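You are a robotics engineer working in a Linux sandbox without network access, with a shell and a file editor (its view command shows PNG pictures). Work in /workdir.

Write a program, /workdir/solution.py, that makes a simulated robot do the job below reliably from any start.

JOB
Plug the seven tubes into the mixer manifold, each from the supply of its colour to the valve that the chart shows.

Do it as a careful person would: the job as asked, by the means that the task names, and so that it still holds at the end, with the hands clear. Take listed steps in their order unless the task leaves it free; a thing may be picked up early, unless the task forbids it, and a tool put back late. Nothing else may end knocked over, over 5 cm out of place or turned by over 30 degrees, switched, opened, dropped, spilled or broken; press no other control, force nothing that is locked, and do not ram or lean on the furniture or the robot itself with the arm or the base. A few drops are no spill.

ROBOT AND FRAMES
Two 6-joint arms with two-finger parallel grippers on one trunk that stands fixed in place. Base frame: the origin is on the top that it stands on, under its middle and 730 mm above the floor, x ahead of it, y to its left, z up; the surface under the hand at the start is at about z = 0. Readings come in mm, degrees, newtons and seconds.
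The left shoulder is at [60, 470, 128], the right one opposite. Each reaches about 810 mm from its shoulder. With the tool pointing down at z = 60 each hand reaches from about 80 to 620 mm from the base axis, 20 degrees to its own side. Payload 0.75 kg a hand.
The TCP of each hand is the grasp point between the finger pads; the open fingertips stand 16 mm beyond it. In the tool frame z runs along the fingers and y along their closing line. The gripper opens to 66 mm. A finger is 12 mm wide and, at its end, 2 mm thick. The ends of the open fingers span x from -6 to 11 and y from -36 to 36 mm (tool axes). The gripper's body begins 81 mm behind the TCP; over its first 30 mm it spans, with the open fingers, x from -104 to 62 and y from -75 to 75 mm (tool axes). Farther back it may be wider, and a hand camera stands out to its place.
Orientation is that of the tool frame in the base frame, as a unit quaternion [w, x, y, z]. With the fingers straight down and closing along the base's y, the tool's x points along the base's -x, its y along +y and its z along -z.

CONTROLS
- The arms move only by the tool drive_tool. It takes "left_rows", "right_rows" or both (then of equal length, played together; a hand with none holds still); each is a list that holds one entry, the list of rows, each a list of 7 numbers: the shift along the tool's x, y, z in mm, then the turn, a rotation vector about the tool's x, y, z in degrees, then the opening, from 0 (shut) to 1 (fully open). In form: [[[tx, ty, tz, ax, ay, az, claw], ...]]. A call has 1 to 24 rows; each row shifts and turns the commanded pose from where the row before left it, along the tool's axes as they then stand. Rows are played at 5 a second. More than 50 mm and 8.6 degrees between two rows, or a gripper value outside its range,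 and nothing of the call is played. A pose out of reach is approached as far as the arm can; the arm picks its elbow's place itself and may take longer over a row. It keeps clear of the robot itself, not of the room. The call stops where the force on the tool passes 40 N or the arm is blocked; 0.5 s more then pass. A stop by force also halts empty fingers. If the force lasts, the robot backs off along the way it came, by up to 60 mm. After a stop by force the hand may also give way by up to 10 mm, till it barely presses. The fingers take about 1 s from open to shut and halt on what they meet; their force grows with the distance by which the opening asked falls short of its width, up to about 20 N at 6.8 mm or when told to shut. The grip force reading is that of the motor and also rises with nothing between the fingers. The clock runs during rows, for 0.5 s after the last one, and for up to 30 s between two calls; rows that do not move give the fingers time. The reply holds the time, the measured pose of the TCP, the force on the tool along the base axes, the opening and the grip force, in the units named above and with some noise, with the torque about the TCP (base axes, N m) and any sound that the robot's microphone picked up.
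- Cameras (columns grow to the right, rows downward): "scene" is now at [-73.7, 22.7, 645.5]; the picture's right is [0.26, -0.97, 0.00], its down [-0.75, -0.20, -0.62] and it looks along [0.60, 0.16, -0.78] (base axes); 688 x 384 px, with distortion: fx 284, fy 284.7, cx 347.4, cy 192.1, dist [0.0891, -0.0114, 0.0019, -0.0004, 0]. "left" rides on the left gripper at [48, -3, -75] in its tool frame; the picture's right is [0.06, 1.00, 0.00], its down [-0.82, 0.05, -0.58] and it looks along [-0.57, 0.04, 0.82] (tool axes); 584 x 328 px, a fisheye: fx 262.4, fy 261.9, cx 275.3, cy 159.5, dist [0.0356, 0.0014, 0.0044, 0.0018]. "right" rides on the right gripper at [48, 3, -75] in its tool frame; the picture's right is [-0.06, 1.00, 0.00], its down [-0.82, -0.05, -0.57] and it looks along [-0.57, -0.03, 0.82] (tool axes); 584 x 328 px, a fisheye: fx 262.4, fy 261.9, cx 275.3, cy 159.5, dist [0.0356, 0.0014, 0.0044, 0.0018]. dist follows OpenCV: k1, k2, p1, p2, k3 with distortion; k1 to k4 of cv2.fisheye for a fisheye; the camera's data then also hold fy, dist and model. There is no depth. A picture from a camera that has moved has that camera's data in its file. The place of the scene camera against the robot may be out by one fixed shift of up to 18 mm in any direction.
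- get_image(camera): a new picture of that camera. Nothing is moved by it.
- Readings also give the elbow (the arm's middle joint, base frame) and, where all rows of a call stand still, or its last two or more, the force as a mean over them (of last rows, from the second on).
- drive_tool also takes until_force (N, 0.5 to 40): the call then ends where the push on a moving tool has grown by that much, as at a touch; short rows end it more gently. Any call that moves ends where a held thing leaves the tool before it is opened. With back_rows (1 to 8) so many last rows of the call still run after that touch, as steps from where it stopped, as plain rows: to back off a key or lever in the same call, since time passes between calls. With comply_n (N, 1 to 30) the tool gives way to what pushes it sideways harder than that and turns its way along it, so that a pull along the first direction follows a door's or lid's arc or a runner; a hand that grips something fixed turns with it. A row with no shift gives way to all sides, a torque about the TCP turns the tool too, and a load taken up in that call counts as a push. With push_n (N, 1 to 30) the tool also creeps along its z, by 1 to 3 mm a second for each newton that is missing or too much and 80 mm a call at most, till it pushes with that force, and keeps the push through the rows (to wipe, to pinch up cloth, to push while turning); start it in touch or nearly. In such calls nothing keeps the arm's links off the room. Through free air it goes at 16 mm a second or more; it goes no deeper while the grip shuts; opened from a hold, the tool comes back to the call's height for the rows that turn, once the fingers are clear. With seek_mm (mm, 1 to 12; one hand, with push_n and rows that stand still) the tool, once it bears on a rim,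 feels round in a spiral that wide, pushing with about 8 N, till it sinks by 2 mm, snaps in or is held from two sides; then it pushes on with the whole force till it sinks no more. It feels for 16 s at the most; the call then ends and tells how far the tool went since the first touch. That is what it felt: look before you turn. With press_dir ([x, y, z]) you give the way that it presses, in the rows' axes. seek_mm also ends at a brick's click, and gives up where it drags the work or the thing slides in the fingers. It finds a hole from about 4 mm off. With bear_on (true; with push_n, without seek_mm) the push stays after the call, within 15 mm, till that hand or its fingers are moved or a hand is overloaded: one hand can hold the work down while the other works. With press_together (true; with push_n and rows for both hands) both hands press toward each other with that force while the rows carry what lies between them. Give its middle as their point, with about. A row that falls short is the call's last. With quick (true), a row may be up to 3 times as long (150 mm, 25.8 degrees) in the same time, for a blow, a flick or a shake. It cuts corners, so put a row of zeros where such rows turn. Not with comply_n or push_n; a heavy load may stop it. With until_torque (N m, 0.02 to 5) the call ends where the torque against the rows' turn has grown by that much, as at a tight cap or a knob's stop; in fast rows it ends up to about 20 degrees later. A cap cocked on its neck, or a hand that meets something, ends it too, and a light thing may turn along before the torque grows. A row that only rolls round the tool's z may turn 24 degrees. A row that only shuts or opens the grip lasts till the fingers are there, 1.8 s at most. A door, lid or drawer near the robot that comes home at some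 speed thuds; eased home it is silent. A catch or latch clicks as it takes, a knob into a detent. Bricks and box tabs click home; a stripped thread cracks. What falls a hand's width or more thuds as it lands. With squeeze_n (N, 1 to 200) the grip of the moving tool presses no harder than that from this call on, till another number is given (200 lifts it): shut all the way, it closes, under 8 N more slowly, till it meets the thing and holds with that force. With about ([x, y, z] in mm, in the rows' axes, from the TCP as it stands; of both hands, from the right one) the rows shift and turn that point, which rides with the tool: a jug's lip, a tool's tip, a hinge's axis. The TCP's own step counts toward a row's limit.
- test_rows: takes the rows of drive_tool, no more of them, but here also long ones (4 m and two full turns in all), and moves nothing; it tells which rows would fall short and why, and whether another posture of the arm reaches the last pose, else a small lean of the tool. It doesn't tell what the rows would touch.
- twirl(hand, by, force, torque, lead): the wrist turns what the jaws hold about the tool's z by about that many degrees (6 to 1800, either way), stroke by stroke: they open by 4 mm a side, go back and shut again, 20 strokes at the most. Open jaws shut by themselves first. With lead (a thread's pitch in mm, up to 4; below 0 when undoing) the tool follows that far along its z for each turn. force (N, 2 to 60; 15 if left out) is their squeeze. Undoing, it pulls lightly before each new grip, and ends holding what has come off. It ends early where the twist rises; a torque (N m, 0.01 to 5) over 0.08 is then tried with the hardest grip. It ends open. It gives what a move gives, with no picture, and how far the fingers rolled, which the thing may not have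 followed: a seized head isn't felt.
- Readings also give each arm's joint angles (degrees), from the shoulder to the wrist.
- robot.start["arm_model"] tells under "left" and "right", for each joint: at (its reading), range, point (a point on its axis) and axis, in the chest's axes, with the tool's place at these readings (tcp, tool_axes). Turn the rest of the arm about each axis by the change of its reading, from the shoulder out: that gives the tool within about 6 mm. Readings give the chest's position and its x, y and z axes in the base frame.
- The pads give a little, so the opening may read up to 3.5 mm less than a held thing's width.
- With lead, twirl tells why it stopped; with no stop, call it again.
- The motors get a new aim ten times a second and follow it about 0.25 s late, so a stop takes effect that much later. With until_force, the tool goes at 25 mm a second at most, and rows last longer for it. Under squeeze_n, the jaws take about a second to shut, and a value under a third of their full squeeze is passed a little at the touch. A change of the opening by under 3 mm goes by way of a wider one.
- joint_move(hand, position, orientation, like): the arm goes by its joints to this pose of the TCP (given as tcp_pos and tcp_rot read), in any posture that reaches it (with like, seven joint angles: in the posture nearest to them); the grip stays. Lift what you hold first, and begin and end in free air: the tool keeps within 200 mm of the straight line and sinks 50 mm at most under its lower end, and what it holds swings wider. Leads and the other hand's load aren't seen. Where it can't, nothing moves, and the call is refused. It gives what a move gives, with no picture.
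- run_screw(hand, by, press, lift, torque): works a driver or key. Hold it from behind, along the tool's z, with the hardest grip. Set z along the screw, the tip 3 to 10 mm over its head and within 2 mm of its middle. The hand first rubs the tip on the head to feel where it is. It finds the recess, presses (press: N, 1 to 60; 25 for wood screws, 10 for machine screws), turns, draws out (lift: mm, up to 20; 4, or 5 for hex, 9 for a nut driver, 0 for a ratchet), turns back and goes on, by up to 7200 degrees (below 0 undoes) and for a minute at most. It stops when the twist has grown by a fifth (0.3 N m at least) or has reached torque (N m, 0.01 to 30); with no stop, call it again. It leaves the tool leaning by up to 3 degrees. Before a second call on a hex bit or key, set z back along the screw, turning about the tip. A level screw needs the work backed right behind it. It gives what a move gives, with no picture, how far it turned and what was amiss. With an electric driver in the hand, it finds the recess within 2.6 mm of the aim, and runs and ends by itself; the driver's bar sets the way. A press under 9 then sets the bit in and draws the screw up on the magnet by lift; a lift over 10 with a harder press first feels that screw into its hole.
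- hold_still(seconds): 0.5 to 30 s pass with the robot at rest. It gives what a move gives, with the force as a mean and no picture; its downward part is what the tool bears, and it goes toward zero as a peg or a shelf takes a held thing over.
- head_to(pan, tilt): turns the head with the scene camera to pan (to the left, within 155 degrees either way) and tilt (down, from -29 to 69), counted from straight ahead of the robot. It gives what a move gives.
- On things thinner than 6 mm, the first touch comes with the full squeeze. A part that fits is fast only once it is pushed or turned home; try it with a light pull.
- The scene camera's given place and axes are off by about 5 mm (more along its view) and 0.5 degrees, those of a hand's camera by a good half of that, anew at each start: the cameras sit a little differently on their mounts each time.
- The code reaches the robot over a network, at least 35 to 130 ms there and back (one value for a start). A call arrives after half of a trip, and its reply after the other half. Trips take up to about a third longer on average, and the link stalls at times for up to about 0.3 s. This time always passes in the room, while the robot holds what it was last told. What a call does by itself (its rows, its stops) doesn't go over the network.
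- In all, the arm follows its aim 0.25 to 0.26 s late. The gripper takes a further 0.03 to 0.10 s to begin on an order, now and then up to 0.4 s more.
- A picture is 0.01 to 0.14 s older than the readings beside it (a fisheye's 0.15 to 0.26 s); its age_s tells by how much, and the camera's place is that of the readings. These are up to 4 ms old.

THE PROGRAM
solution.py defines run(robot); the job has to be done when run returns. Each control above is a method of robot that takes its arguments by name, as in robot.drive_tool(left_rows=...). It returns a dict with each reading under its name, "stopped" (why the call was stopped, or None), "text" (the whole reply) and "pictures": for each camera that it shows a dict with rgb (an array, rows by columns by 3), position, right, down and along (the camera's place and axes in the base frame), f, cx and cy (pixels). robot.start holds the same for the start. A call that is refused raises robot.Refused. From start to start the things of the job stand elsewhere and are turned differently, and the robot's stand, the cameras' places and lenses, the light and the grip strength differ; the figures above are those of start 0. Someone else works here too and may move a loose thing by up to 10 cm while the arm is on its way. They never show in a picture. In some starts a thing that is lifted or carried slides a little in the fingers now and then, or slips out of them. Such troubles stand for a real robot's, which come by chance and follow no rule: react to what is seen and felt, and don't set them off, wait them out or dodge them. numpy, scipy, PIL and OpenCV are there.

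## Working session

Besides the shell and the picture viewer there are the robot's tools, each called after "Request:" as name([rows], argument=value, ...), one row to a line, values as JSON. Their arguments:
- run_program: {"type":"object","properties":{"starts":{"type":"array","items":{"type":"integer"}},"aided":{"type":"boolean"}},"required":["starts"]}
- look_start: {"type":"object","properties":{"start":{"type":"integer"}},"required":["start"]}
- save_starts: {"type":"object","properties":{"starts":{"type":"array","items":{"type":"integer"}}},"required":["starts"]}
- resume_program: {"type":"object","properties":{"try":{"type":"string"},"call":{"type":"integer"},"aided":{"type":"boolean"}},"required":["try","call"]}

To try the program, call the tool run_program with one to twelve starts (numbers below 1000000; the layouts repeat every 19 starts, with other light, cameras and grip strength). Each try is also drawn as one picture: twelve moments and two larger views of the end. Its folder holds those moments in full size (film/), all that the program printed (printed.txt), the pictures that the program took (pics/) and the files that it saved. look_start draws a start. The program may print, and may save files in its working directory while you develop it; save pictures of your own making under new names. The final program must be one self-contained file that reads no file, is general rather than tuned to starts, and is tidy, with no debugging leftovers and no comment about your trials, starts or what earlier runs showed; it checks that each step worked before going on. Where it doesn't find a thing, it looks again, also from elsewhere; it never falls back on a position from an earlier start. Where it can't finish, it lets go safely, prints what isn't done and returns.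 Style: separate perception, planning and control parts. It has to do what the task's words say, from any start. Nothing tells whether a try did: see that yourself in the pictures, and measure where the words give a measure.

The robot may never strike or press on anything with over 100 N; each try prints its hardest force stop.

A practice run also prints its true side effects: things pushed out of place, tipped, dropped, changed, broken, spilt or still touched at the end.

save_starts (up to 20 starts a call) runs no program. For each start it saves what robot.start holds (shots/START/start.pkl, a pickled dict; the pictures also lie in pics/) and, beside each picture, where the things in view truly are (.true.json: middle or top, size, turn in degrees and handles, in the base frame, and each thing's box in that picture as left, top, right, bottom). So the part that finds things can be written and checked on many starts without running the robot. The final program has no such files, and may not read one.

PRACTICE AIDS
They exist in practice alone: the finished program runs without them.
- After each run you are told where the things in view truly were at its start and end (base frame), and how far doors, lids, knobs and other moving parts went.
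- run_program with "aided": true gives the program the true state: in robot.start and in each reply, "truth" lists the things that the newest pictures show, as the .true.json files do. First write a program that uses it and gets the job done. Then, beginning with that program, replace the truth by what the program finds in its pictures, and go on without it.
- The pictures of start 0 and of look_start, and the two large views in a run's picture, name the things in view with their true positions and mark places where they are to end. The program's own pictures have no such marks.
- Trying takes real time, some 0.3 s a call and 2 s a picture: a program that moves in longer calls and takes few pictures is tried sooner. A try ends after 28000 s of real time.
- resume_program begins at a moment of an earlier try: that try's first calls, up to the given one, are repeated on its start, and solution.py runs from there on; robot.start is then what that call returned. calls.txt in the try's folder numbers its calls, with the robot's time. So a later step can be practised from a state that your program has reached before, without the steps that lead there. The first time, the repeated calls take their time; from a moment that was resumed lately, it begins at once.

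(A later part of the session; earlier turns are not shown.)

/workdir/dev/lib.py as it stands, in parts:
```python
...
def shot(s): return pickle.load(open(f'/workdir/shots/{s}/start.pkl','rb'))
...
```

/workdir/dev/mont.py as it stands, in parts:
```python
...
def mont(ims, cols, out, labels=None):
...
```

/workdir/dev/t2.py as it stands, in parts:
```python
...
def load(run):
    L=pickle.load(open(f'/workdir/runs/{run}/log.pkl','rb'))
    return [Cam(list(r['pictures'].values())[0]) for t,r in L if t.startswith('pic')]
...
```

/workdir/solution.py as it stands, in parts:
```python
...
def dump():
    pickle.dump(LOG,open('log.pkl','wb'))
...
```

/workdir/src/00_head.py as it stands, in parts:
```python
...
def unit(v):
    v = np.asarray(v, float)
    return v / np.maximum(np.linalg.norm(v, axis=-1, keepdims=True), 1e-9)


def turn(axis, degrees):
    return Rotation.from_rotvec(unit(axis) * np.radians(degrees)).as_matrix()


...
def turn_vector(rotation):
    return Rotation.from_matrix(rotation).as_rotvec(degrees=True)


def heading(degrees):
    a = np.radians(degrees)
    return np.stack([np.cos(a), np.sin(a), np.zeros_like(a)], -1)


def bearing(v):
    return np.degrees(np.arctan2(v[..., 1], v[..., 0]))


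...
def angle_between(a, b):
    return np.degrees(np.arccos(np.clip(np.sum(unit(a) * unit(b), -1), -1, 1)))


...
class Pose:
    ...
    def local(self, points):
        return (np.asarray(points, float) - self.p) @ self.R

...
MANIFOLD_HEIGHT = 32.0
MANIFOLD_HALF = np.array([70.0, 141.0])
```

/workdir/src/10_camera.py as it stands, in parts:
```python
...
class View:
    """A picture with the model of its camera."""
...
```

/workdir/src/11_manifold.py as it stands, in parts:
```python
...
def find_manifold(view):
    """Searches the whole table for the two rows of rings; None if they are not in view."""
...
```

```bash
cd /workdir; cat dev/base0.py dev/kin0.py dev/cam0.py dev/ex0.py dev/e7.py dev/lib.py dev/mont.py dev/last.sh
```

```text
import numpy as np, cv2, pickle, time
from scipy.spatial.transform import Rotation as Rot

def quat_R(q): return Rot.from_quat([q[1],q[2],q[3],q[0]]).as_matrix()
def R_quat(R):
    q=Rot.from_matrix(R).as_quat(); return [q[3],q[0],q[1],q[2]]
def unit(v):
    v=np.asarray(v,float); return v/np.linalg.norm(v)
def rot(axis,deg): return Rot.from_rotvec(unit(axis)*np.radians(deg)).as_matrix()
DOWN=np.diag([-1.,1,-1])
def tool_R(az,lean):
    """fingers lean by `lean` deg from straight down toward azimuth az; camera on the side opposite az"""
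    return rot([0,0,1],az)@rot([0,1,0],-lean)@DOWN
LOG=[]
def log(tag,r):
    d={k:v for k,v in r.items() if k not in('arm_model',)}
    LOG.append((tag,d))
def dump():
    pickle.dump(LOG,open('log.pkl','wb'))
class Arm:
    def __init__(s,robot,side):
        s.robot=robot; s.side=side; s.r=robot.start
        s.p,s.R=s.meas(); s.claw=min(1,s.r[side+'_width']/66)
    def meas(s): return np.array(s.r[s.side+'_tcp_pos'],float),quat_R(s.r[s.side+'_tcp_rot'])
    def rows_to(s,p,R,claw,step=30,turn=7):
        dv=Rot.from_matrix(s.R.T@R).as_rotvec()
        n=int(max(1,np.ceil(np.linalg.norm(p-s.p)/step),np.ceil(np.degrees(np.linalg.norm(dv))/turn)))
        rows=[];Rc=s.R.copy();dR=Rot.from_rotvec(dv/n).as_matrix()
        for i in range(n):
            rows.append([*map(float,Rc.T@(p-s.p)/n),*map(float,np.degrees(dv/n)),float(claw)]);Rc=Rc@dR
        return rows
    def go(s,p=None,R=None,claw=None,step=30,turn=7,still=0,tag='',**kw):
        p=s.p if p is None else np.array(p,float); R=s.R if R is None else R; claw=s.claw if claw is None else claw
        rows=s.rows_to(p,R,claw,step,turn)+[[0,0,0,0,0,0,float(claw)]]*still
        t=time.time()
        for i in range(0,len(rows),24):
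            s.r=s.robot.drive_tool(**{s.side+'_rows':[rows[i:i+24]]},**kw)
            if s.r['stopped']: break
        s.p,s.R,s.claw=p,R,claw
        mp,mR=s.meas()
        print(tag,'t',s.r['time'],'cmd',p.round(1),'err',(mp-p).round(1),np.degrees(Rot.from_matrix(mR@R.T).as_rotvec()).round(1),'F',s.r[s.side+'_contact_force'],'w',s.r[s.side+'_width'],s.r[s.side+'_grasp_force'],'q',s.r[s.side+'_joint angles'],'stop',s.r['stopped'],'pics',list(s.r.get('pictures',{})),'%.1fs'%(time.time()-t))
        log(tag,s.r)
        return s.r
def pic(robot,c,tag=''):
    t=time.time()
    r=robot.get_image(camera=c); log('pic '+c+' '+tag,r); print('pic',c,tag,r.get('time'),'%.1fs'%(time.time()-t)); return r
def Rz(a): c,s=np.cos(np.radians(a)),np.sin(np.radians(a)); return np.array([[c,-s,0],[s,c,0],[0,0,1.]])
def Ry(a): c,s=np.cos(np.radians(a)),np.sin(np.radians(a)); return np.array([[c,0,s],[0,1.,0],[-s,0,c]])
class Kin:
    def __init__(k,start,side):
        m=start['arm_model'][side]; P=np.array(m['point']); at=m['at']
        k.S=P[1]+np.round(start['chest position']); k.s=np.sign(m['axis'][0][2])
        k.L1=np.linalg.norm(P[3]-P[1]); k.L2=np.linalg.norm(P[5]-P[3]); k.L3=np.linalg.norm(np.array(m['tcp'])-P[5])
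        u=Rz(-k.s*at[0])@(P[3]-P[1]); k.a0=np.degrees(np.arctan2(u[0],u[2]))-at[1]
        k.rng=np.array(m['range'])[[0,1,3,4,5,6]]
    def fk(k,q):
        B=Rz(k.s*q[0]); F=B@Ry(q[1]+q[2]); R=F@Rz(k.s*q[3])@Ry(q[4])@Rz(k.s*q[5])
        return k.S+(B@Ry(q[1]+k.a0))[:,2]*k.L1+F[:,2]*k.L2+R[:,2]*k.L3,R
    def ik(k,p,R):
        w=p-R[:,2]*k.L3-k.S; d=np.linalg.norm(w)
        if d>k.L1+k.L2: return None
        az=np.degrees(np.arctan2(w[1],w[0])); el=np.degrees(np.arctan2(np.hypot(w[0],w[1]),w[2]))
        a=el-np.degrees(np.arccos((k.L1**2+d*d-k.L2**2)/(2*k.L1*d))); b=el+np.degrees(np.arccos((k.L2**2+d*d-k.L1**2)/(2*k.L2*d)))
        W=(Rz(az)@Ry(b)).T@R
        return np.array([k.s*az,a-k.a0,b-a+k.a0,k.s*np.degrees(np.arctan2(W[1,2],W[0,2])),np.degrees(np.arccos(np.clip(W[2,2],-1,1))),k.s*np.degrees(np.arctan2(W[2,1],-W[2,0]))])
class Cam:
    def __init__(s,pic):
        s.rgb=np.asarray(pic['rgb']); s.p=np.array(pic['position'],float)
        R=np.array([pic['right'],pic['down'],pic['along']],float).T
        u,_,vt=np.linalg.svd(R); s.R=u@vt
        s.K=np.array([[pic['f'],0,pic['cx']],[0,pic.get('fy',pic['f']),pic['cy']],[0,0,1.]])
        s.d=np.array(pic['dist'],float); s.fish=pic['model']=='fisheye'
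    def proj_c(s,X):
        X=np.asarray(X,float); x,y,z=X[...,0],X[...,1],X[...,2]; d=s.d
        if s.fish:
            r=np.hypot(x,y)+1e-9; t=np.arctan2(r,z); t2=t*t
            k=t*(1+t2*(d[0]+t2*(d[1]+t2*(d[2]+t2*d[3]))))/r; a,b=x*k,y*k
        else:
            x,y=x/z,y/z; r2=x*x+y*y; k=1+r2*(d[0]+r2*(d[1]+r2*d[4]))
            a=x*k+2*d[2]*x*y+d[3]*(r2+2*x*x); b=y*k+d[2]*(r2+2*y*y)+2*d[3]*x*y
        return np.stack([a*s.K[0,0]+s.K[0,2],b*s.K[1,1]+s.K[1,2]],-1)
    def proj(s,X): return s.proj_c((np.asarray(X,float)-s.p)@s.R)
    def ray_c(s,uv):
        uv=np.asarray(uv,float).reshape(-1,1,2)
        n=(cv2.fisheye.undistortPoints(uv,s.K,s.d) if s.fish else cv2.undistortPoints(uv,s.K,s.d)).reshape(-1,2)
        v=np.c_[n,np.ones(len(n))]; return v/np.linalg.norm(v,axis=1)[:,None]
    def ray(s,uv): return s.ray_c(uv)@s.R.T
    def on_z(s,uv,z):
        v=s.ray(uv); return s.p+v*((z-s.p[2])/v[:,2])[:,None]
np.set_printoptions(precision=2,suppress=True,linewidth=200)
Z=np.array([0,0,1.])
def grip_R(a,u,th):
    a=unit(a); u=unit(u-np.dot(u,a)*a); c,s=np.cos(np.radians(abs(th))),np.sin(np.radians(abs(th)))
    z=c*a-s*u; x=(s*a+c*u)*(1 if th>=0 else -1); return np.c_[x,np.cross(z,x),z]
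def hdir(az): return np.array([np.cos(np.radians(az)),np.sin(np.radians(az)),0])
class Servo(Arm):
    def __init__(s,robot,side):
        super().__init__(robot,side); s.K=Kin(robot.start,side)
        s.mid=np.array([0,-.5,-.1,0,0,0.]); s.half=np.array([.12,.8,.5,.25,.3,.15])
    def settle(s,p,R,tol=0.8,n=5,tag='settle'):
        qs=s.K.ik(np.array(p,float),R)
        for i in range(n):
            mp,mR=s.meas(); q=s.K.ik(mp,mR); e=qs-q
            if np.linalg.norm(mp-p)<tol and abs(e).max()<0.8: break
            d=np.where(abs(e)>0.08,np.sign(e),0)
            qc=qs+s.mid+s.half*d
            s.go(*s.K.fk(qc),tag=tag)
            q2=s.K.ik(*s.meas()); mv=d!=0
            s.mid[mv]+=0.6*(qs-q2)[mv]
            print('   ->',s.meas()[0]-p,s.mid)
def tru(r,name): 
    return [(t['centre'],t.get('yaw'),t.get('tilt'),t.get('foot_top_z')) for t in r['truth'] if name in t['name']]
def say(r): print('TEXT',[l for l in r['text'].split('\n') if not l.startswith(('right','left_','chest','head','time','left j'))])
def resync(L):
    L.p,L.R=L.meas()
def jgo(L,p,R,claw=None,step=25,turn=7,tag='jgo'):
    """straight line for the TCP, joint-space blend for the wrist"""
    K=L.K; claw=L.claw if claw is None else claw
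    q0=K.ik(L.p,L.R); q1=K.ik(np.array(p,float),R); n=1
    while True:
        P=[K.fk(q0+(q1-q0)*i/n) for i in range(n+1)]
        P=[(L.p+(p-L.p)*i/n,P[i][1]) for i in range(n+1)]
        if all(np.linalg.norm(b[0]-a[0])<step and np.degrees(Rot.from_matrix(a[1].T@b[1]).magnitude())<turn for a,b in zip(P,P[1:])): break
        n+=1
    rows=[[*map(float,a[1].T@(b[0]-a[0])),*map(float,np.degrees(Rot.from_matrix(a[1].T@b[1]).as_rotvec())),float(claw)] for a,b in zip(P,P[1:])]
    for i in range(0,n,24):
        L.r=L.robot.drive_tool(**{L.side+'_rows':[rows[i:i+24]]})
        assert not L.r['stopped'],L.r['text']
    L.p,L.R,L.claw=np.array(p,float),R,claw
    print(tag,L.meas()[0]-p,L.r[L.side+'_joint angles'],q1); say(L.r); log(tag,L.r)
def run(robot):
    L=Servo(robot,'left')
    try:
        a=np.array([-1,0.02,0]); TH=-42; R=grip_R(a,Z,TH); c=np.array([227+3,1,7.5])
        low=np.array([6,0,16.])
        p=c-a*2-[0,-3,6.5]-R@low
        jgo(L,p+[0,0,170],R,claw=0.45)
        L.go(p+[0,0,40],R); pic(robot,'left')
        L.go(p+[0,0,10],R); L.go(p-[0,0,15],step=2,until_force=3); 
        L.p=np.array([p[0],p[1],L.meas()[0][2]]); pic(robot,'left')
        L.go(claw=0,still=1); pic(robot,'left'); print(tru(L.r,'green'))
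        mp,mR=L.meas(); g=mR.T@(np.array([227,mp[1],7.5])+a*22-mp); print('tip',g)
        L.go(p+[0,50,230],R)
        R=grip_R(-Z,hdir(90),TH)
        jgo(L,np.array([300,170,230]),R); L.go([300,170,150],R)
        def st(r):
            t=[x for x in r['truth'] if 'green' in x['name']]
            if len(t)<3: return None
            d=np.array(t[2]['centre'])-t[1]['centre']; return int(np.degrees(np.arctan2(d[1],d[0]))),int(np.hypot(*d[:2])),int(d[2]),t[1]['tilt']
        for tilt,az in [(0,0),(3,-90),(3,-135),(3,180),(5,180),(2,180),(0,0),(3,90),(3,0),(0,0)]:
            L.go(R=rot(np.cross(Z,hdir(az)),tilt)@R)
            print('TILT',tilt,az,[st(L.r)]+[st(robot.hold_still(seconds=s)) for s in (0.5,1,3,6)])
        L.go(R=rot(np.cross(Z,hdir(-90)),6)@R,still=8); L.go(R=rot(np.cross(Z,hdir(180)),5)@R,still=8)
        R=L.R
        S=np.array([435,174,29])
        L.go(S+[0,0,45]-R@g,R,still=2); pic(robot,'left'); pic(robot,'scene')
        L.go(S+[0,0,10]-R@g,R,still=2); pic(robot,'left'); print(tru(L.r,'green'))
    finally:
        dump()
    print(' '*3000)
import glob,pickle,sys,os,json
for _f in sorted(glob.glob('/workdir/src/*.py')): exec(compile(open(_f).read(),_f,'exec'))
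sys.path.append('/workdir/dev')
from mont import mont
np.set_printoptions(precision=2,suppress=True,linewidth=200)
def shot(s): return pickle.load(open(f'/workdir/shots/{s}/start.pkl','rb'))
def up(rgb,k): return cv2.resize(np.ascontiguousarray(rgb[:,:,::-1]),None,fx=k,fy=k,interpolation=cv2.INTER_CUBIC)
def dots(im,uv,k,col=(255,0,255),r=1,off=(0,0)):
    for u in uv.reshape(-1,2):
        if np.all(np.abs(u)<5000): cv2.circle(im,tuple(int(v) for v in np.round((u-off+.5)*k-.5)),r,col,-1)
import sys, cv2, numpy as np, glob, os
def mont(ims, cols, out, labels=None):
    h=max(i.shape[0] for i in ims); w=max(i.shape[1] for i in ims)
    rows=(len(ims)+cols-1)//cols
    M=np.zeros((rows*h,cols*w,3),np.uint8)
    for k,i in enumerate(ims):
        i=np.ascontiguousarray(i).copy()
        if labels: cv2.putText(i,str(labels[k]),(4,16),0,0.5,(255,0,255),1)
        M[k//cols*h:k//cols*h+i.shape[0],k%cols*w:k%cols*w+i.shape[1]]=i
    cv2.imwrite(out,M)
if __name__=='__main__':
    run=glob.glob('/workdir/runs/'+sys.argv[1]+'*')[0]; sc=float(sys.argv[2]); cols=int(sys.argv[3])
    ims=[];lab=[]
    for n in sys.argv[4:]:
        for f in sorted(glob.glob(f'{run}/pics/{int(n):03d}_*.png')):
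            im=cv2.imread(f); ims.append(cv2.resize(im,None,fx=sc,fy=sc,interpolation=cv2.INTER_CUBIC if sc>1 else cv2.INTER_AREA)); lab.append(os.path.basename(f)[:-4])
    mont(ims,cols,'/workdir/v/a.png',lab)
#!/bin/bash
d=$(ls -d /workdir/runs/* | tail -1); echo $d
cut -c1-${1:-330} $d/printed.txt | sed 's/pics \[\]//; s/q \[.*\] stop/stop/' | grep -v '^pic\|TEXT \[\]\|^ *$'; ls $d/pics/*.png | xargs -n1 basename | tr '\n' ' '
```

View /workdir/start0/pics/000_scene.png

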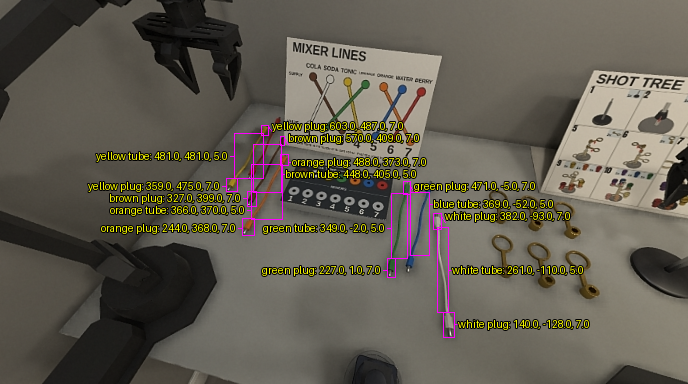

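```bash
cd /workdir; python3 - <<'E'
exec(open('dev/lib.py').read())
ims=[];
for s in range(0,9):
    ims.append(shot(s)['pictures']['scene']['rgb'][:,:,::-1])
mont(ims,3,'v/a.png',list(range(9)))
ims=[];
for s in range(9,19):
    ims.append(shot(s)['pictures']['scene']['rgb'][:,:,::-1])
mont(ims,3,'v/b.png',list(range(9,19)))
E
cat shots/0/pics/*scene*.true.json | head -c 3500; ls runs/009_start0 runs/009_start0/pics; tail -c 2500 runs/009_start0/printed.txt | tr -s ' '
```

```text
{"time_s": 0.0, "things": [{"name": "brown tube", "centre": [448.0, 405.0, 5.0], "corners": [[347.0, 400.0, 7.0], [347.0, 400.0, 7.0], [550.0, 409.0, 7.0], [550.0, 409.0, 7.0]], "top_z": 8.0, "box": [253, 144, 281, 192]}, {"name": "brown plug", "centre": [327.0, 399.0, 7.0], "size": [15.0, 15.0, 44.0], "yaw": 94.0, "tilt": 90, "foot_top_z": [0.0, 15.0], "box": [247, 191, 256, 206]}, {"name": "brown plug", "centre": [570.0, 409.0, 7.0], "size": [15.0, 15.0, 44.0], "yaw": 91.0, "tilt": 90, "foot_top_z": [0.0, 15.0], "box": [280, 136, 284, 145]}, {"name": "white tube", "centre": [261.0, -110.0, 5.0], "corners": [[160.0, -125.0, 7.0], [160.0, -125.0, 7.0], [362.0, -96.0, 7.0], [362.0, -96.0, 7.0]], "top_z": 8.0, "box": [437, 227, 448, 312]}, {"name": "white plug", "centre": [140.0, -128.0, 7.0], "size": [15.0, 15.0, 44.0], "yaw": 98.0, "tilt": 90, "foot_top_z": [0.0, 15.0], "box": [443, 312, 454, 337]}, {"name": "white plug", "centre": [382.0, -93.0, 7.0], "size": [15.0, 15.0, 44.0], "yaw": 98.0, "tilt": 90, "foot_top_z": [0.0, 15.0], "box": [433, 213, 441, 229]}, {"name": "yellow tube", "centre": [481.0, 481.0, 5.0], "corners": [[379.0, 476.0, 7.0], [379.0, 476.0, 7.0], [583.0, 486.0, 7.0], [583.0, 486.0, 7.0]], "top_z": 8.0, "box": [234, 133, 263, 178]}, {"name": "yellow plug", "centre": [359.0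, 475.0, 7.0], "size": [15.0, 15.0, 44.0], "yaw": 93.0, "tilt": 90, "foot_top_z": [0.0, 15.0], "box": [226, 178, 237, 191]}, {"name": "yellow plug", "centre": [603.0, 487.0, 7.0], "size": [15.0, 15.0, 44.0], "yaw": 93.0, "tilt": 90, "foot_top_z": [0.0, 15.0], "box": [261, 125, 268, 135]}, {"name": "green tube", "centre": [349.0, -2.0, 5.0], "corners": [[247.0, 0.0, 7.0], [247.0, 0.0, 7.0], [451.0, -4.0, 7.0], [451.0, -4.0, 7.0]], "top_z": 8.0, "box": [391, 193, 407, 258]}, {"name": "green plug", "centre": [227.0, 1.0, 7.0], "size": [15.0, 15.0, 44.0], "yaw": 89.0, "tilt": 90, "foot_top_z": [0.0, 15.0], "box": [387, 258, 395, 277]}, {"name": "green plug", "centre": [471.0, -5.0, 7.0], "size": [15.0, 15.0, 44.0], "yaw": 89.0, "tilt": 90, "foot_top_z": [0.0, 15.0], "box": [403, 181, 410, 194]}, {"name": "orange tube", "centre": [366.0, 370.0, 5.0], "corners": [[264.0, 368.0, 7.0], [264.0, 368.0, 7.0], [468.0, 373.0, 7.0], [468.0, 373.0, 7.0]], "top_z": 8.0, "box": [251, 164, 282, 219]}, {"name": "orange plug", "centre": [244.0, 368.0, 7.0], "size": [15.0, 15.0, 44.0], "yaw": 91.0, "tilt": 90, "foot_top_z": [0.0, 15.0], "box": [242, 218, 254, 235]}, {"name": "orange plug", "centre": [488.0, 373.0, 7.0], "size": [15.0, 15.0, 44.0], "yaw": 91.0, "tilt": 90, "foot_top_z": [0.0, 15.0], "box": [280, 154, 288, 165]}, {"name": "blue tube", "centre": [369.0, -52.0, 5.0], "corners": [[268.0, -42.0, 7.0], [471.0, -63.0, 7.0], [471.0, -63.0, 7.0], [268.0, -42.0, 7.0]], "top_z": 8.0, "box": [410, 192, 429, 255]}]}runs/009_start0:
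calls.txt
film
film.png
log.pkl
pics
printed.txt
solution.py

runs/009_start0/pics:
000_left.json
000_left.png
000_right.json
000_right.png
000_scene.json
000_scene.png
005_left.json
005_left.png
009_left.json
009_left.png
011_left.json
011_left.png
089_left.json
089_left.png
090_scene.json
090_scene.png
092_left.json
092_left.png
 
```

View /workdir/v/a.png

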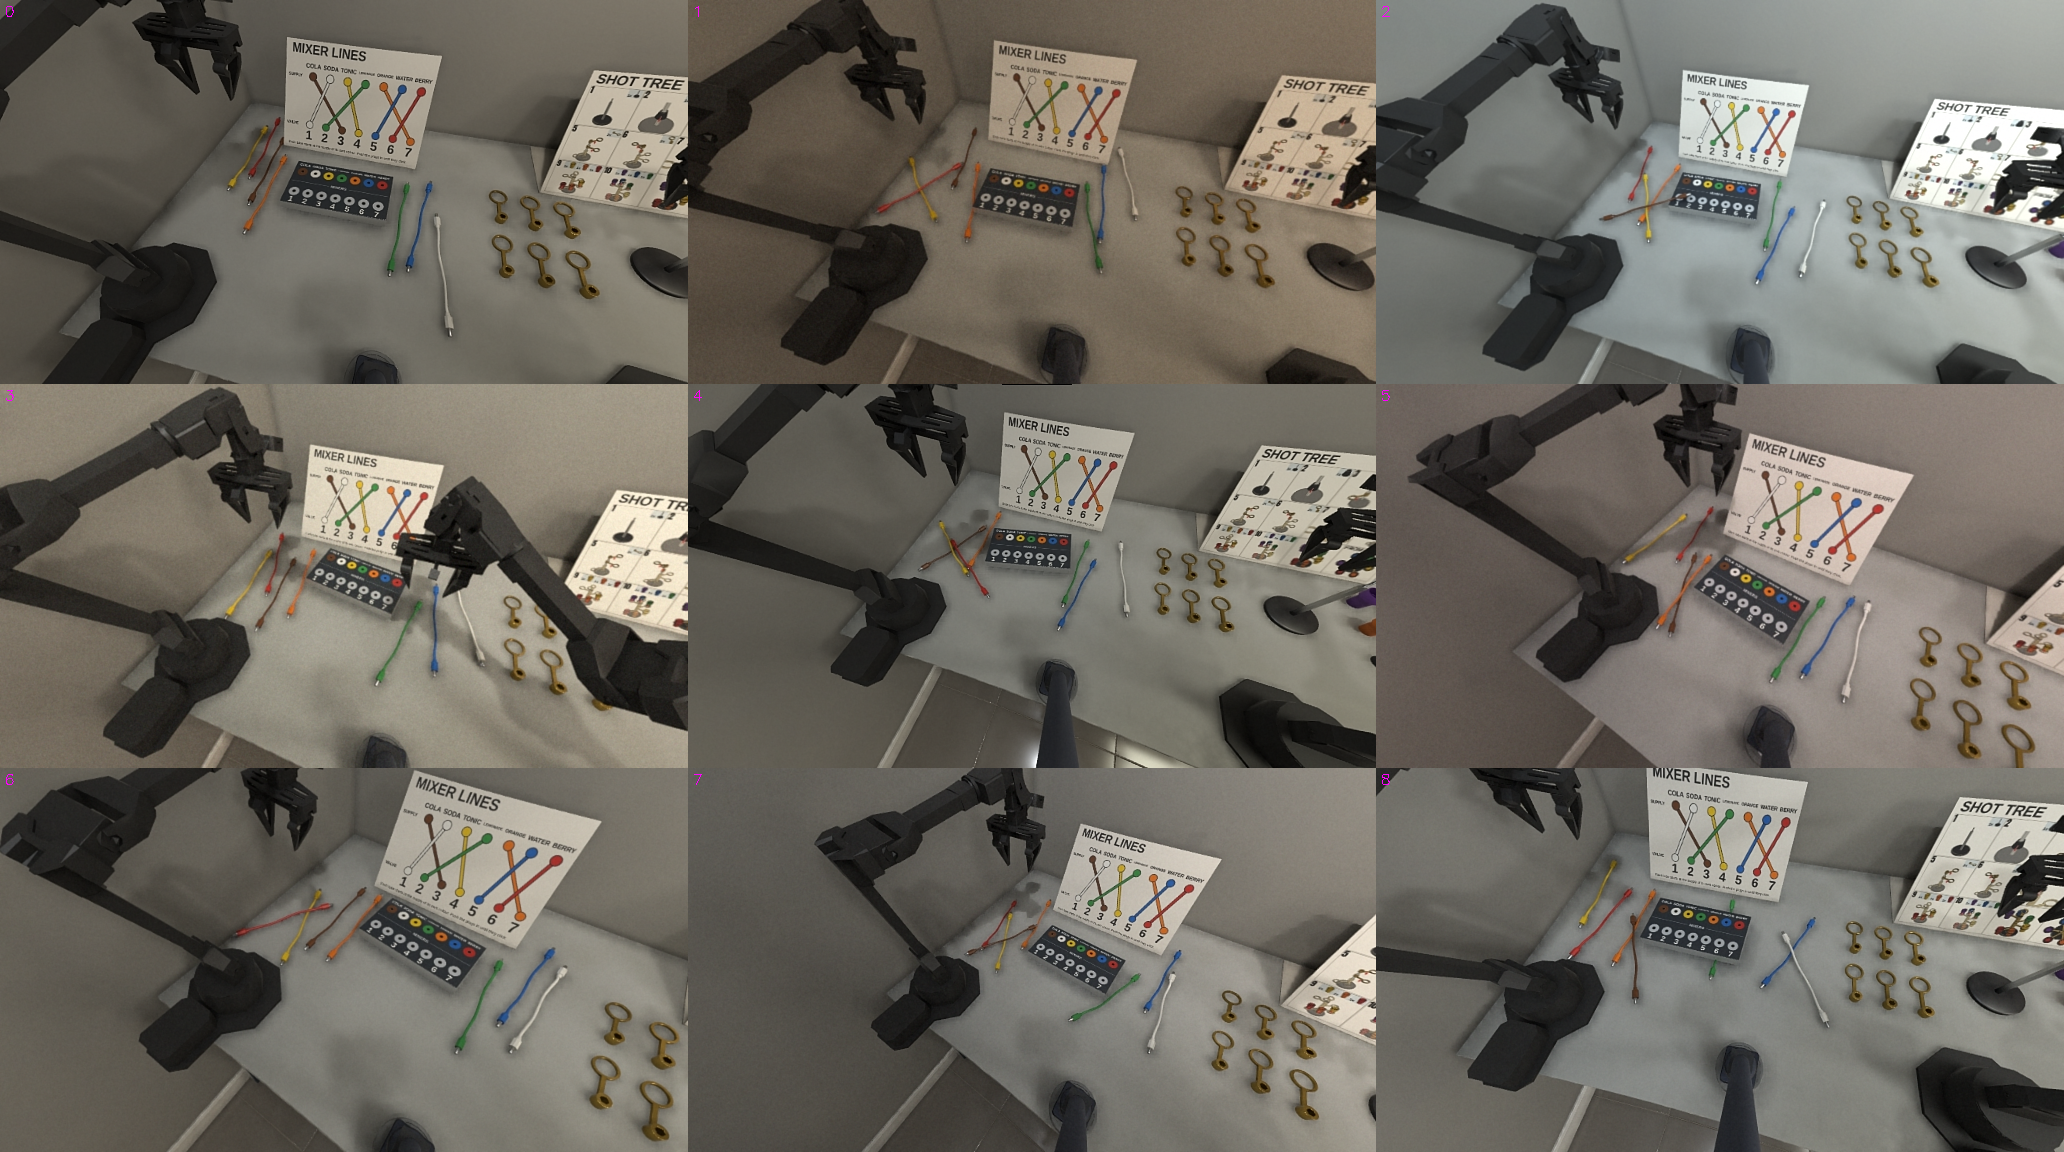

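View /workdir/v/b.png

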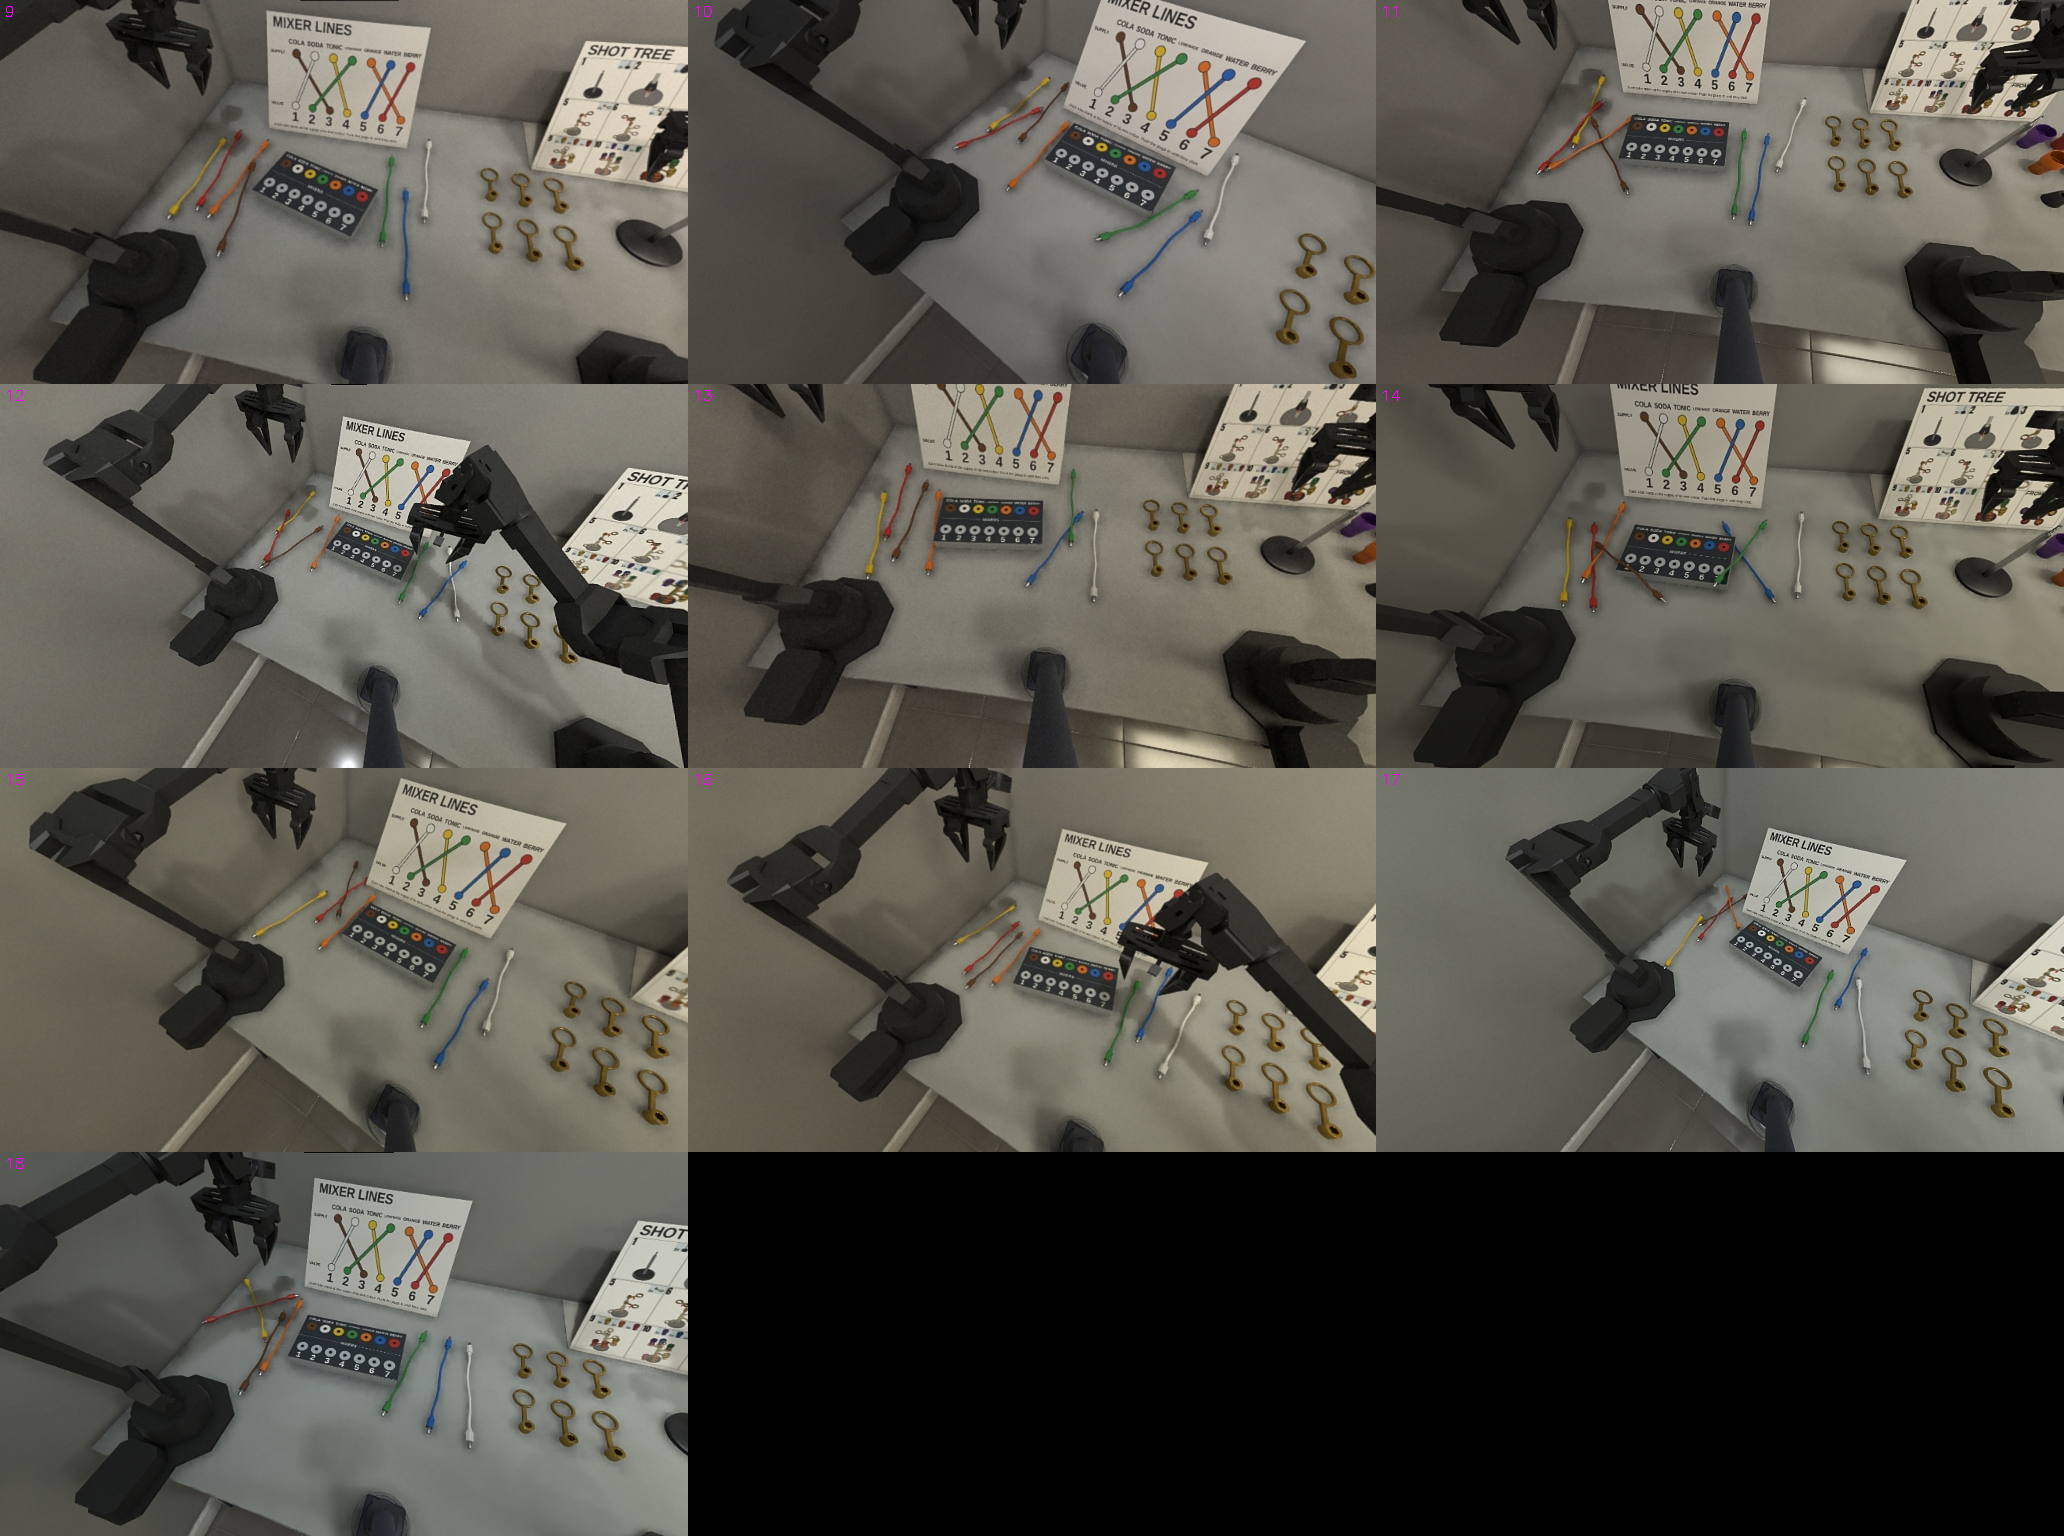

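```bash
cd /workdir; df -h . | tail -1; sed -i 's/MANIFOLD_HALF = np.array(\[70.0, 141.0\])/MANIFOLD_HALF = np.array([74.0, 139.0])/' src/00_head.py
cat > src/30_kinematics.py <<'E'


# ======================================================================================
# Planning
# ======================================================================================

class Kinematics:
    """A six-joint arm with a ball wrist, elbow up."""

    def __init__(self, start, side):
        model = start["arm_model"][side]
        point, at = np.array(model["point"], float), model["at"]
        self.shoulder = point[1] + np.round(start["chest position"])
        self.sense = np.sign(model["axis"][0][2])
        self.lengths = np.linalg.norm(np.diff([point[1], point[3], point[5], model["tcp"]], axis=0), axis=1)
        upper = turn(Z, -self.sense * at[0]) @ (point[3] - point[1])
        self.crank = np.degrees(np.arctan2(upper[0], upper[2])) - at[1]
        self.limits = np.delete(model["range"], 2, axis=0)

    def pose(self, q):
        waist = turn(Z, self.sense * q[0])
        upper, fore = waist @ turn(Y, q[1] + self.crank), waist @ turn(Y, q[1] + q[2])
        R = fore @ turn(Z, self.sense * q[3]) @ turn(Y, q[4]) @ turn(Z, self.sense * q[5])
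        return Pose(self.shoulder + self.lengths @ [upper[:, 2], fore[:, 2], R[:, 2]], R)

    def joints(self, pose):
        a, b, c = self.lengths
        wrist = pose.p - c * pose.R[:, 2] - self.shoulder
        d = np.clip(np.linalg.norm(wrist), 50, a + b - 0.01)
        slope = angle_between(wrist, Z)
        upper = slope - np.degrees(np.arccos((a * a + d * d - b * b) / (2 * a * d)))
        fore = slope + np.degrees(np.arccos((b * b + d * d - a * a) / (2 * b * d)))
        W = (turn(Z, bearing(wrist)) @ turn(Y, fore)).T @ pose.R
        return np.array([self.sense * bearing(wrist), upper - self.crank, fore - upper + self.crank,
                         self.sense * bearing(W[:, 2]), angle_between(W[:, 2], Z),
                         self.sense * bearing(W[2] * [-1, 1, 1])])

    def margin(self, pose):
        """Degrees left to the nearest joint limit, stretched elbow or straight wrist."""
        q = self.joints(pose)
        return min((q - self.limits[:, 0]).min(), (self.limits[:, 1] - q).min(),
                   q[2] - self.crank - 15, q[4] - 10)


def grip_axes(pin, side, slant):
    """Tool axes for a plug whose pin points along pin, with the hand slanted toward side."""
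    pin = unit(pin)
    side = unit(side - np.dot(side, pin) * pin)
    c, s = np.cos(np.radians(slant)), np.sin(np.radians(slant))
    z, x = c * pin - s * side, -s * pin - c * side
    return np.column_stack([x, np.cross(z, x), z])


def upright_axes(camera_bearing, lean=0.0):
    """Fingers down, the camera on the given side of them; they lean toward it by lean."""
    return turn(Z, camera_bearing) @ turn(Y, -lean) @ np.diag([1.0, -1.0, -1.0])
E
python3 - <<'E'
import pickle,numpy as np
s=pickle.load(open('/workdir/shots/0/start.pkl','rb'))
print(s['arm_model']['left']); print(s['text'])
for k in range(20):
    s=pickle.load(open(f'/workdir/shots/{k}/start.pkl','rb'))
    print(k,s['left_tcp_pos'],s['left_tcp_rot'],s['chest position'],s['head pan, tilt'],[ (np.round(s['pictures'][c]['f']),np.round(s['pictures'][c]['cx']),np.round(s['pictures'][c]['cy']),s['pictures'][c]['rgb'].shape[:2]) for c in ('scene','left')],s['pictures']['scene']['position'])
E
```

```text
/dev/vda        252G  1.5G   80G   2% /
{'at': [19.02, -10.27, 0.0, 79.76, -0.09, 111.31, 18.89], 'range': [[-175.0, 175.0], [-104.0, 70.0], [0.0, 0.0], [2.0, 178.0], [-175.0, 175.0], [-105.0, 126.0], [-175.0, 175.0]], 'point': [[60.0, 470.0, -48.0], [60.0, 470.0, 0.0], [60.0, 470.0, 0.0], [64.9, 468.3, 305.8], [242.0, 407.3, 375.9], [330.5, 376.7, 410.9], [329.2, 377.4, 306.2]], 'axis': [[0.0, 0.0, -1.0], [0.3259, 0.9454, 0.0], [0.0, 0.0, 0.0], [0.3259, 0.9454, 0.0], [-0.8855, 0.3053, -0.3502], [0.3254, 0.9456, 0.0015], [0.0128, -0.0059, 0.9999]], 'slides': [False, False, False, False, False, False, False], 'tcp': [328.0, 377.9, 211.2], 'tool_axes': [[-0.9999, 0.0009, 0.012], [0.001, 1.0, 0.0059], [-0.012, 0.0059, -0.9999]]}
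time: 0.0
left_tcp_pos: [328.1, 377.7, 339.3]
left_tcp_rot: [-0.006, 0.001, 1.0, 0.003]
left_contact_force: [0.4, 0.3, 0.2]
left_ft_torque: [0.01, 0.02, -0.01]
left_width: 65.9
left_grasp_force: 0.1
left_joint angles: [19.0, -10.3, 0.0, 79.8, -0.1, 111.3, 18.9]
left_elbow: [64.9, 468.1, 433.9]
right_tcp_pos: [395.3, -469.5, 203.1]
right_tcp_rot: [-0.007, 0.0, 1.0, 0.0]
right_contact_force: [-0.9, 0.2, 0.5]
right_ft_torque: [-0.03, -0.03, -0.03]
right_width: 65.9
right_grasp_force: 0.0
right_joint angles: [0.1, -3.8, 0.0, 99.2, 0.0, 85.5, 0.0]
right_elbow: [100.0, -470.1, 430.9]
chest position: [0.1, 0.0, 128.1]
chest axes: [[1.0, 0.0, 0.0], [0.0, 1.0, 0.0], [0.0, 0.0, 1.0]]
head pan, tilt: [14.8, 51.3]
0 [328.1, 377.7, 339.3] [-0.006, 0.001, 1.0, 0.003] [0.1, 0.0, 128.1] [14.8, 51.3] [(np.float64(284.0), np.float64(347.0), np.float64(192.0), (384, 688)), (np.float64(262.0), np.float64(275.0), np.float64(160.0), (328, 584))] [-73.7  22.7 645.5]
1 [328.4, 474.3, 247.7] [-0.006, 0.001, 1.0, -0.001] [0.1, -0.0, 128.0] [16.8, 52.5] [(np.float64(263.0), np.float64(347.0), np.float64(192.0), (384, 688)), (np.float64(262.0), np.float64(275.0), np.float64(160.0), (328, 584))] [-76.1  25.5 643.7]
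2 [344.5, 467.5, 284.7] [-0.005, -0.001, 1.0, 0.002] [-0.2, 0.1, 128.1] [16.5, 50.1] [(np.float64(236.0), np.float64(347.0), np.float64(192.0), (384, 688)), (np.float64(262.0), np.float64(275.0), np.float64(160.0), (328, 584))] [-73.1  25.8 647.4]
3 [288.7, 370.3, 292.5] [-0.005, 0.0, 1.0, 0.003] [0.0, -0.0, 127.9] [21.3, 49.4] [(np.float64(260.0), np.float64(347.0), np.float64(192.0), (384, 688)), (np.float64(262.0), np.float64(275.0), np.float64(160.0), (328, 584))] [-74.6  33.3 648.6]
4 [251.7, 334.3, 351.6] [-0.005, 0.0, 1.0, 0.003] [0.0, -0.2, 128.0] [17.4, 58.6] [(np.float64(220.0), np.float64(347.0), np.float64(192.0), (384, 688)), (np.float64(262.0), np.float64(275.0), np.float64(160.0), (328, 584))] [-84.2  23.8 634.8]
5 [273.2, 317.7, 324.3] [-0.004, -0.001, 1.0, 0.005] [-0.0, 0.0, 127.9] [30.8, 54.0] [(np.float64(258.0), np.float64(347.0), np.float64(192.0), (384, 688)), (np.float64(262.0), np.float64(275.0), np.float64(160.0), (328, 584))] [-86.3  44.  641.5]
6 [311.9, 486.0, 260.4] [-0.006, 0.001, 1.0, 0.0] [0.1, 0.1, 128.0] [35.2, 54.0] [(np.float64(307.0), np.float64(347.0), np.float64(192.0), (384, 688)), (np.float64(262.0), np.float64(275.0), np.float64(160.0), (328, 584))] [-89.8  49.4 641.5]
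7 [389.7, 415.1, 272.2] [-0.007, 0.0, 1.0, 0.002] [-0.0, -0.1, 128.0] [33.2, 53.0] [(np.float64(233.0), np.float64(347.0), np.float64(192.0), (384, 688)), (np.float64(262.0), np.float64(275.0), np.float64(160.0), (328, 584))] [-87.2  47.7 642.9]
8 [300.5, 427.5, 306.3] [-0.005, 0.0, 1.0, 0.002] [0.0, -0.1, 128.1] [13.5, 60.1] [(np.float64(264.0), np.float64(347.0), np.float64(192.0), (384, 688)), (np.float64(262.0), np.float64(275.0), np.float64(160.0), (328, 584))] [-84.8  18.  632.9]
9 [349.0, 427.2, 281.1] [-0.006, 0.0, 1.0, 0.002] [0.2, 0.1, 127.9] [12.6, 54.3] [(np.float64(296.0), np.float64(347.0), np.float64(192.0), (384, 688)), (np.float64(262.0), np.float64(275.0), np.float64(160.0), (328, 584))] [-76.6  18.6 641.1]
10 [317.4, 467.5, 285.5] [-0.005, 0.001, 1.0, 0.002] [0.0, -0.1, 127.9] [36.8, 57.3] [(np.float64(307.0), np.float64(347.0), np.float64(192.0), (384, 688)), (np.float64(262.0), np.float64(275.0), np.float64(160.0), (328, 584))] [-95.   48.7 636.5]
11 [362.8, 407.8, 298.6] [-0.005, 0.0, 1.0, 0.002] [-0.1, 0.1, 128.0] [6.3, 62.7] [(np.float64(268.0), np.float64(347.0), np.float64(192.0), (384, 688)), (np.float64(262.0), np.float64(275.0), np.float64(160.0), (328, 584))] [-87.1   8.2 629.4]
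12 [360.0, 433.1, 315.6] [-0.006, 0.0, 1.0, 0.002] [-0.0, 0.2, 128.1] [25.0, 57.3] [(np.float64(218.0), np.float64(347.0), np.float64(192.0), (384, 688)), (np.float64(262.0), np.float64(275.0), np.float64(160.0), (328, 584))] [-86.4  34.4 636.7]
13 [345.3, 487.8, 298.2] [-0.007, -0.001, 1.0, 0.001] [-0.0, 0.2, 128.0] [8.2, 62.1] [(np.float64(272.0), np.float64(347.0), np.float64(192.0), (384, 688)), (np.float64(262.0), np.float64(275.0), np.float64(160.0), (328, 584))] [-86.4  10.6 630.2]
14 [314.3, 369.9, 343.2] [-0.005, 0.0, 1.0, 0.004] [0.1, -0.1, 128.1] [7.6, 58.3] [(np.float64(284.0), np.float64(347.0), np.float64(192.0), (384, 688)), (np.float64(262.0), np.float64(275.0), np.float64(160.0), (328, 584))] [-80.8  10.5 635.3]
15 [315.4, 483.9, 263.7] [-0.006, 0.0, 1.0, 0.001] [-0.0, 0.1, 128.3] [33.9, 55.8] [(np.float64(271.0), np.float64(347.0), np.float64(192.0), (384, 688)), (np.float64(262.0), np.float64(275.0), np.float64(160.0), (328, 584))] [-90.8  46.6 638.9]
16 [326.5, 411.0, 344.6] [-0.005, -0.001, 1.0, 0.001] [0.0, -0.2, 127.9] [29.3, 50.1] [(np.float64(259.0), np.float64(347.0), np.float64(192.0), (384, 688)), (np.float64(262.0), np.float64(275.0), np.float64(160.0), (328, 584))] [-80.9  44.3 647.4]
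17 [367.3, 470.9, 266.1] [-0.006, 0.0, 1.0, 0.001] [-0.0, -0.1, 127.9] [33.2, 52.6] [(np.float64(226.0), np.float64(347.0), np.float64(192.0), (384, 688)), (np.float64(262.0), np.float64(275.0), np.float64(160.0), (328, 584))] [-86.7  47.9 643.6]
18 [322.7, 374.5, 284.6] [-0.005, 0.001, 1.0, 0.003] [-0.2, 0.1, 128.0] [19.3, 51.6] [(np.float64(294.0), np.float64(347.0), np.float64(192.0), (384, 688)), (np.float64(262.0), np.float64(275.0), np.float64(160.0), (328, 584))] [-76.1  29.3 645.1]
19 [316.4, 444.8, 284.0] [-0.006, 0.0, 1.0, 0.002] [-0.1, 0.1, 128.0] [17.3, 61.2] [(np.float64(246.0), np.float64(347.0), np.float64(192.0), (384, 688)), (np.float64(262.0), np.float64(275.0), np.float64(160.0), (328, 584))] [-87.7  22.6 631.3]
```

```bash
cd /workdir; cat > src/50_arm.py <<'E'


# ======================================================================================
# Control
# ======================================================================================

class Arm:
    """Drives one arm. aim is the commanded pose, pose the one that the motors report."""

    PLAY = np.array([0.12, 0.8, 0.5, 0.25, 0.3, 0.15])

    def __init__(self, robot, side):
        self.robot, self.side = robot, side
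        self.model = Kinematics(robot.start, side)
        self.reading = robot.start
        self.aim = self.pose
        self.opening = min(self.width, 66.0)
        self.lead = np.array([0.0, -0.5, -0.1, 0.0, 0.0, 0.0])

    def read(self, name):
        return np.array(self.reading[f"{self.side}_{name}"], float)

    @property
    def pose(self):
        return Pose(self.read("tcp_pos"), Rotation.from_quat(np.roll(self.read("tcp_rot"), -1)).as_matrix())

    @property
    def width(self):
        return float(self.read("width"))

    def play(self, aims, rest=0, **options):
        """One row for each aim; False if the call was stopped."""
        aims = list(aims) + [aims[-1]] * rest
        for first in range(0, len(aims), 24):
            part = [self.aim] + aims[first:first + 24]
            rows = [[*a.local(b.p).tolist(), *turn_vector(a.R.T @ b.R).tolist(), self.opening / 66.0]
                    for a, b in zip(part, part[1:])]
            self.reading = self.robot.drive_tool(**{f"{self.side}_rows": [rows]}, **options)
            self.aim = part[-1]
            if self.reading["stopped"]:
                self.aim = self.pose
                return False
        return True

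    def line(self, goal, step=30.0, swing=7.5):
        q0, q1 = self.model.joints(self.aim), self.model.joints(goal)
        count = int(np.linalg.norm(goal.p - self.aim.p) / step) + 1
        while True:
            path = [Pose(self.aim.p + t * (goal.p - self.aim.p), self.model.pose(q0 + t * (q1 - q0)).R)
                    for t in np.linspace(0, 1, count + 1)]
            worst = max(np.linalg.norm(turn_vector(a.R.T @ b.R)) for a, b in zip(path, path[1:]))
            if worst <= swing:
                return path[1:]
            count = int(count * worst / swing) + 1

    def move(self, goal, step=30.0, rest=0):
        return self.play(self.line(goal, step), rest)

    def look(self):
        return View(self.robot.get_image(camera=self.side)["pictures"][self.side])
E
cat > dev/build.sh <<'E'
#!/bin/bash
# build.sh [extra files...] : src + extras -> solution.py
cd /workdir; cat src/*.py "$@" > solution.py; python3 -m py_compile solution.py && wc -l solution.py
E
chmod +x dev/build.sh
cat > dev/c1.py <<'E'

import pickle,time
def run(robot):
    LOG=[]
    L,R=Arm(robot,'left'),Arm(robot,'right')
    t0=time.time()
    if R.pose.p[1]>-300:
        R.move(Pose(R.aim.p+[0,0,100],R.aim.R)); R.move(Pose(np.array([200,-280,330.]),R.aim.R))
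    L.move(Pose(np.array([300,470,330.]),L.aim.R))
    r=robot.head_to(pan=20,tilt=53); print(list(r.get('pictures',{})))
    p=robot.get_image(camera='scene'); LOG.append(('scene',None,p))
    M=find_manifold(View(p['pictures']['scene'])); print(M.p); c=np.array([M.p[0],M.p[1],32])
    def shoot(tag,p,Rm):
        g=Pose(np.array(p,float),Rm); print(tag,L.model.joints(g).round(),round(L.model.margin(g)))
        if L.model.margin(g)<0: return
        assert L.move(g,rest=1)
        LOG.append((tag,{k:v for k,v in L.reading.items() if k!='pictures'},robot.get_image(camera='left')))
    try:
        shoot('top',c+[-60,0,150],upright_axes(180))
        shoot('top',c+[-30,70,60],upright_axes(180))
        shoot('top',c+[-30,-70,60],upright_axes(180,20))
        shoot('top',c+[0,60,100],upright_axes(90))
        shoot('top',c+[20,0,100],upright_axes(20))
        for y,h in((100,40),(-100,40),(0,120)):
            shoot('front',c+[-36,y,h],grip_axes(-Z,heading(180),42))
        shoot('top',c+[0,0,120],upright_axes(135))
        shoot('top',c+[0,-60,100],upright_axes(-100))
        for y,h in((100,40),(-40,40),(0,120)):
            shoot('side',c+[36,y,h],grip_axes(-Z,heading(90),42))
        shoot('tubes',[c[0]-30,c[1]+250,150],upright_axes(180))
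        shoot('tubes',[c[0]-80,c[1]-220,150],upright_axes(180,20))
    finally:
        pickle.dump(LOG,open('log.pkl','wb'))
    print(time.time()-t0,L.reading['time'])
    print(' '*3000)
E
dev/build.sh dev/c1.py
```

```text
398 solution.py
```

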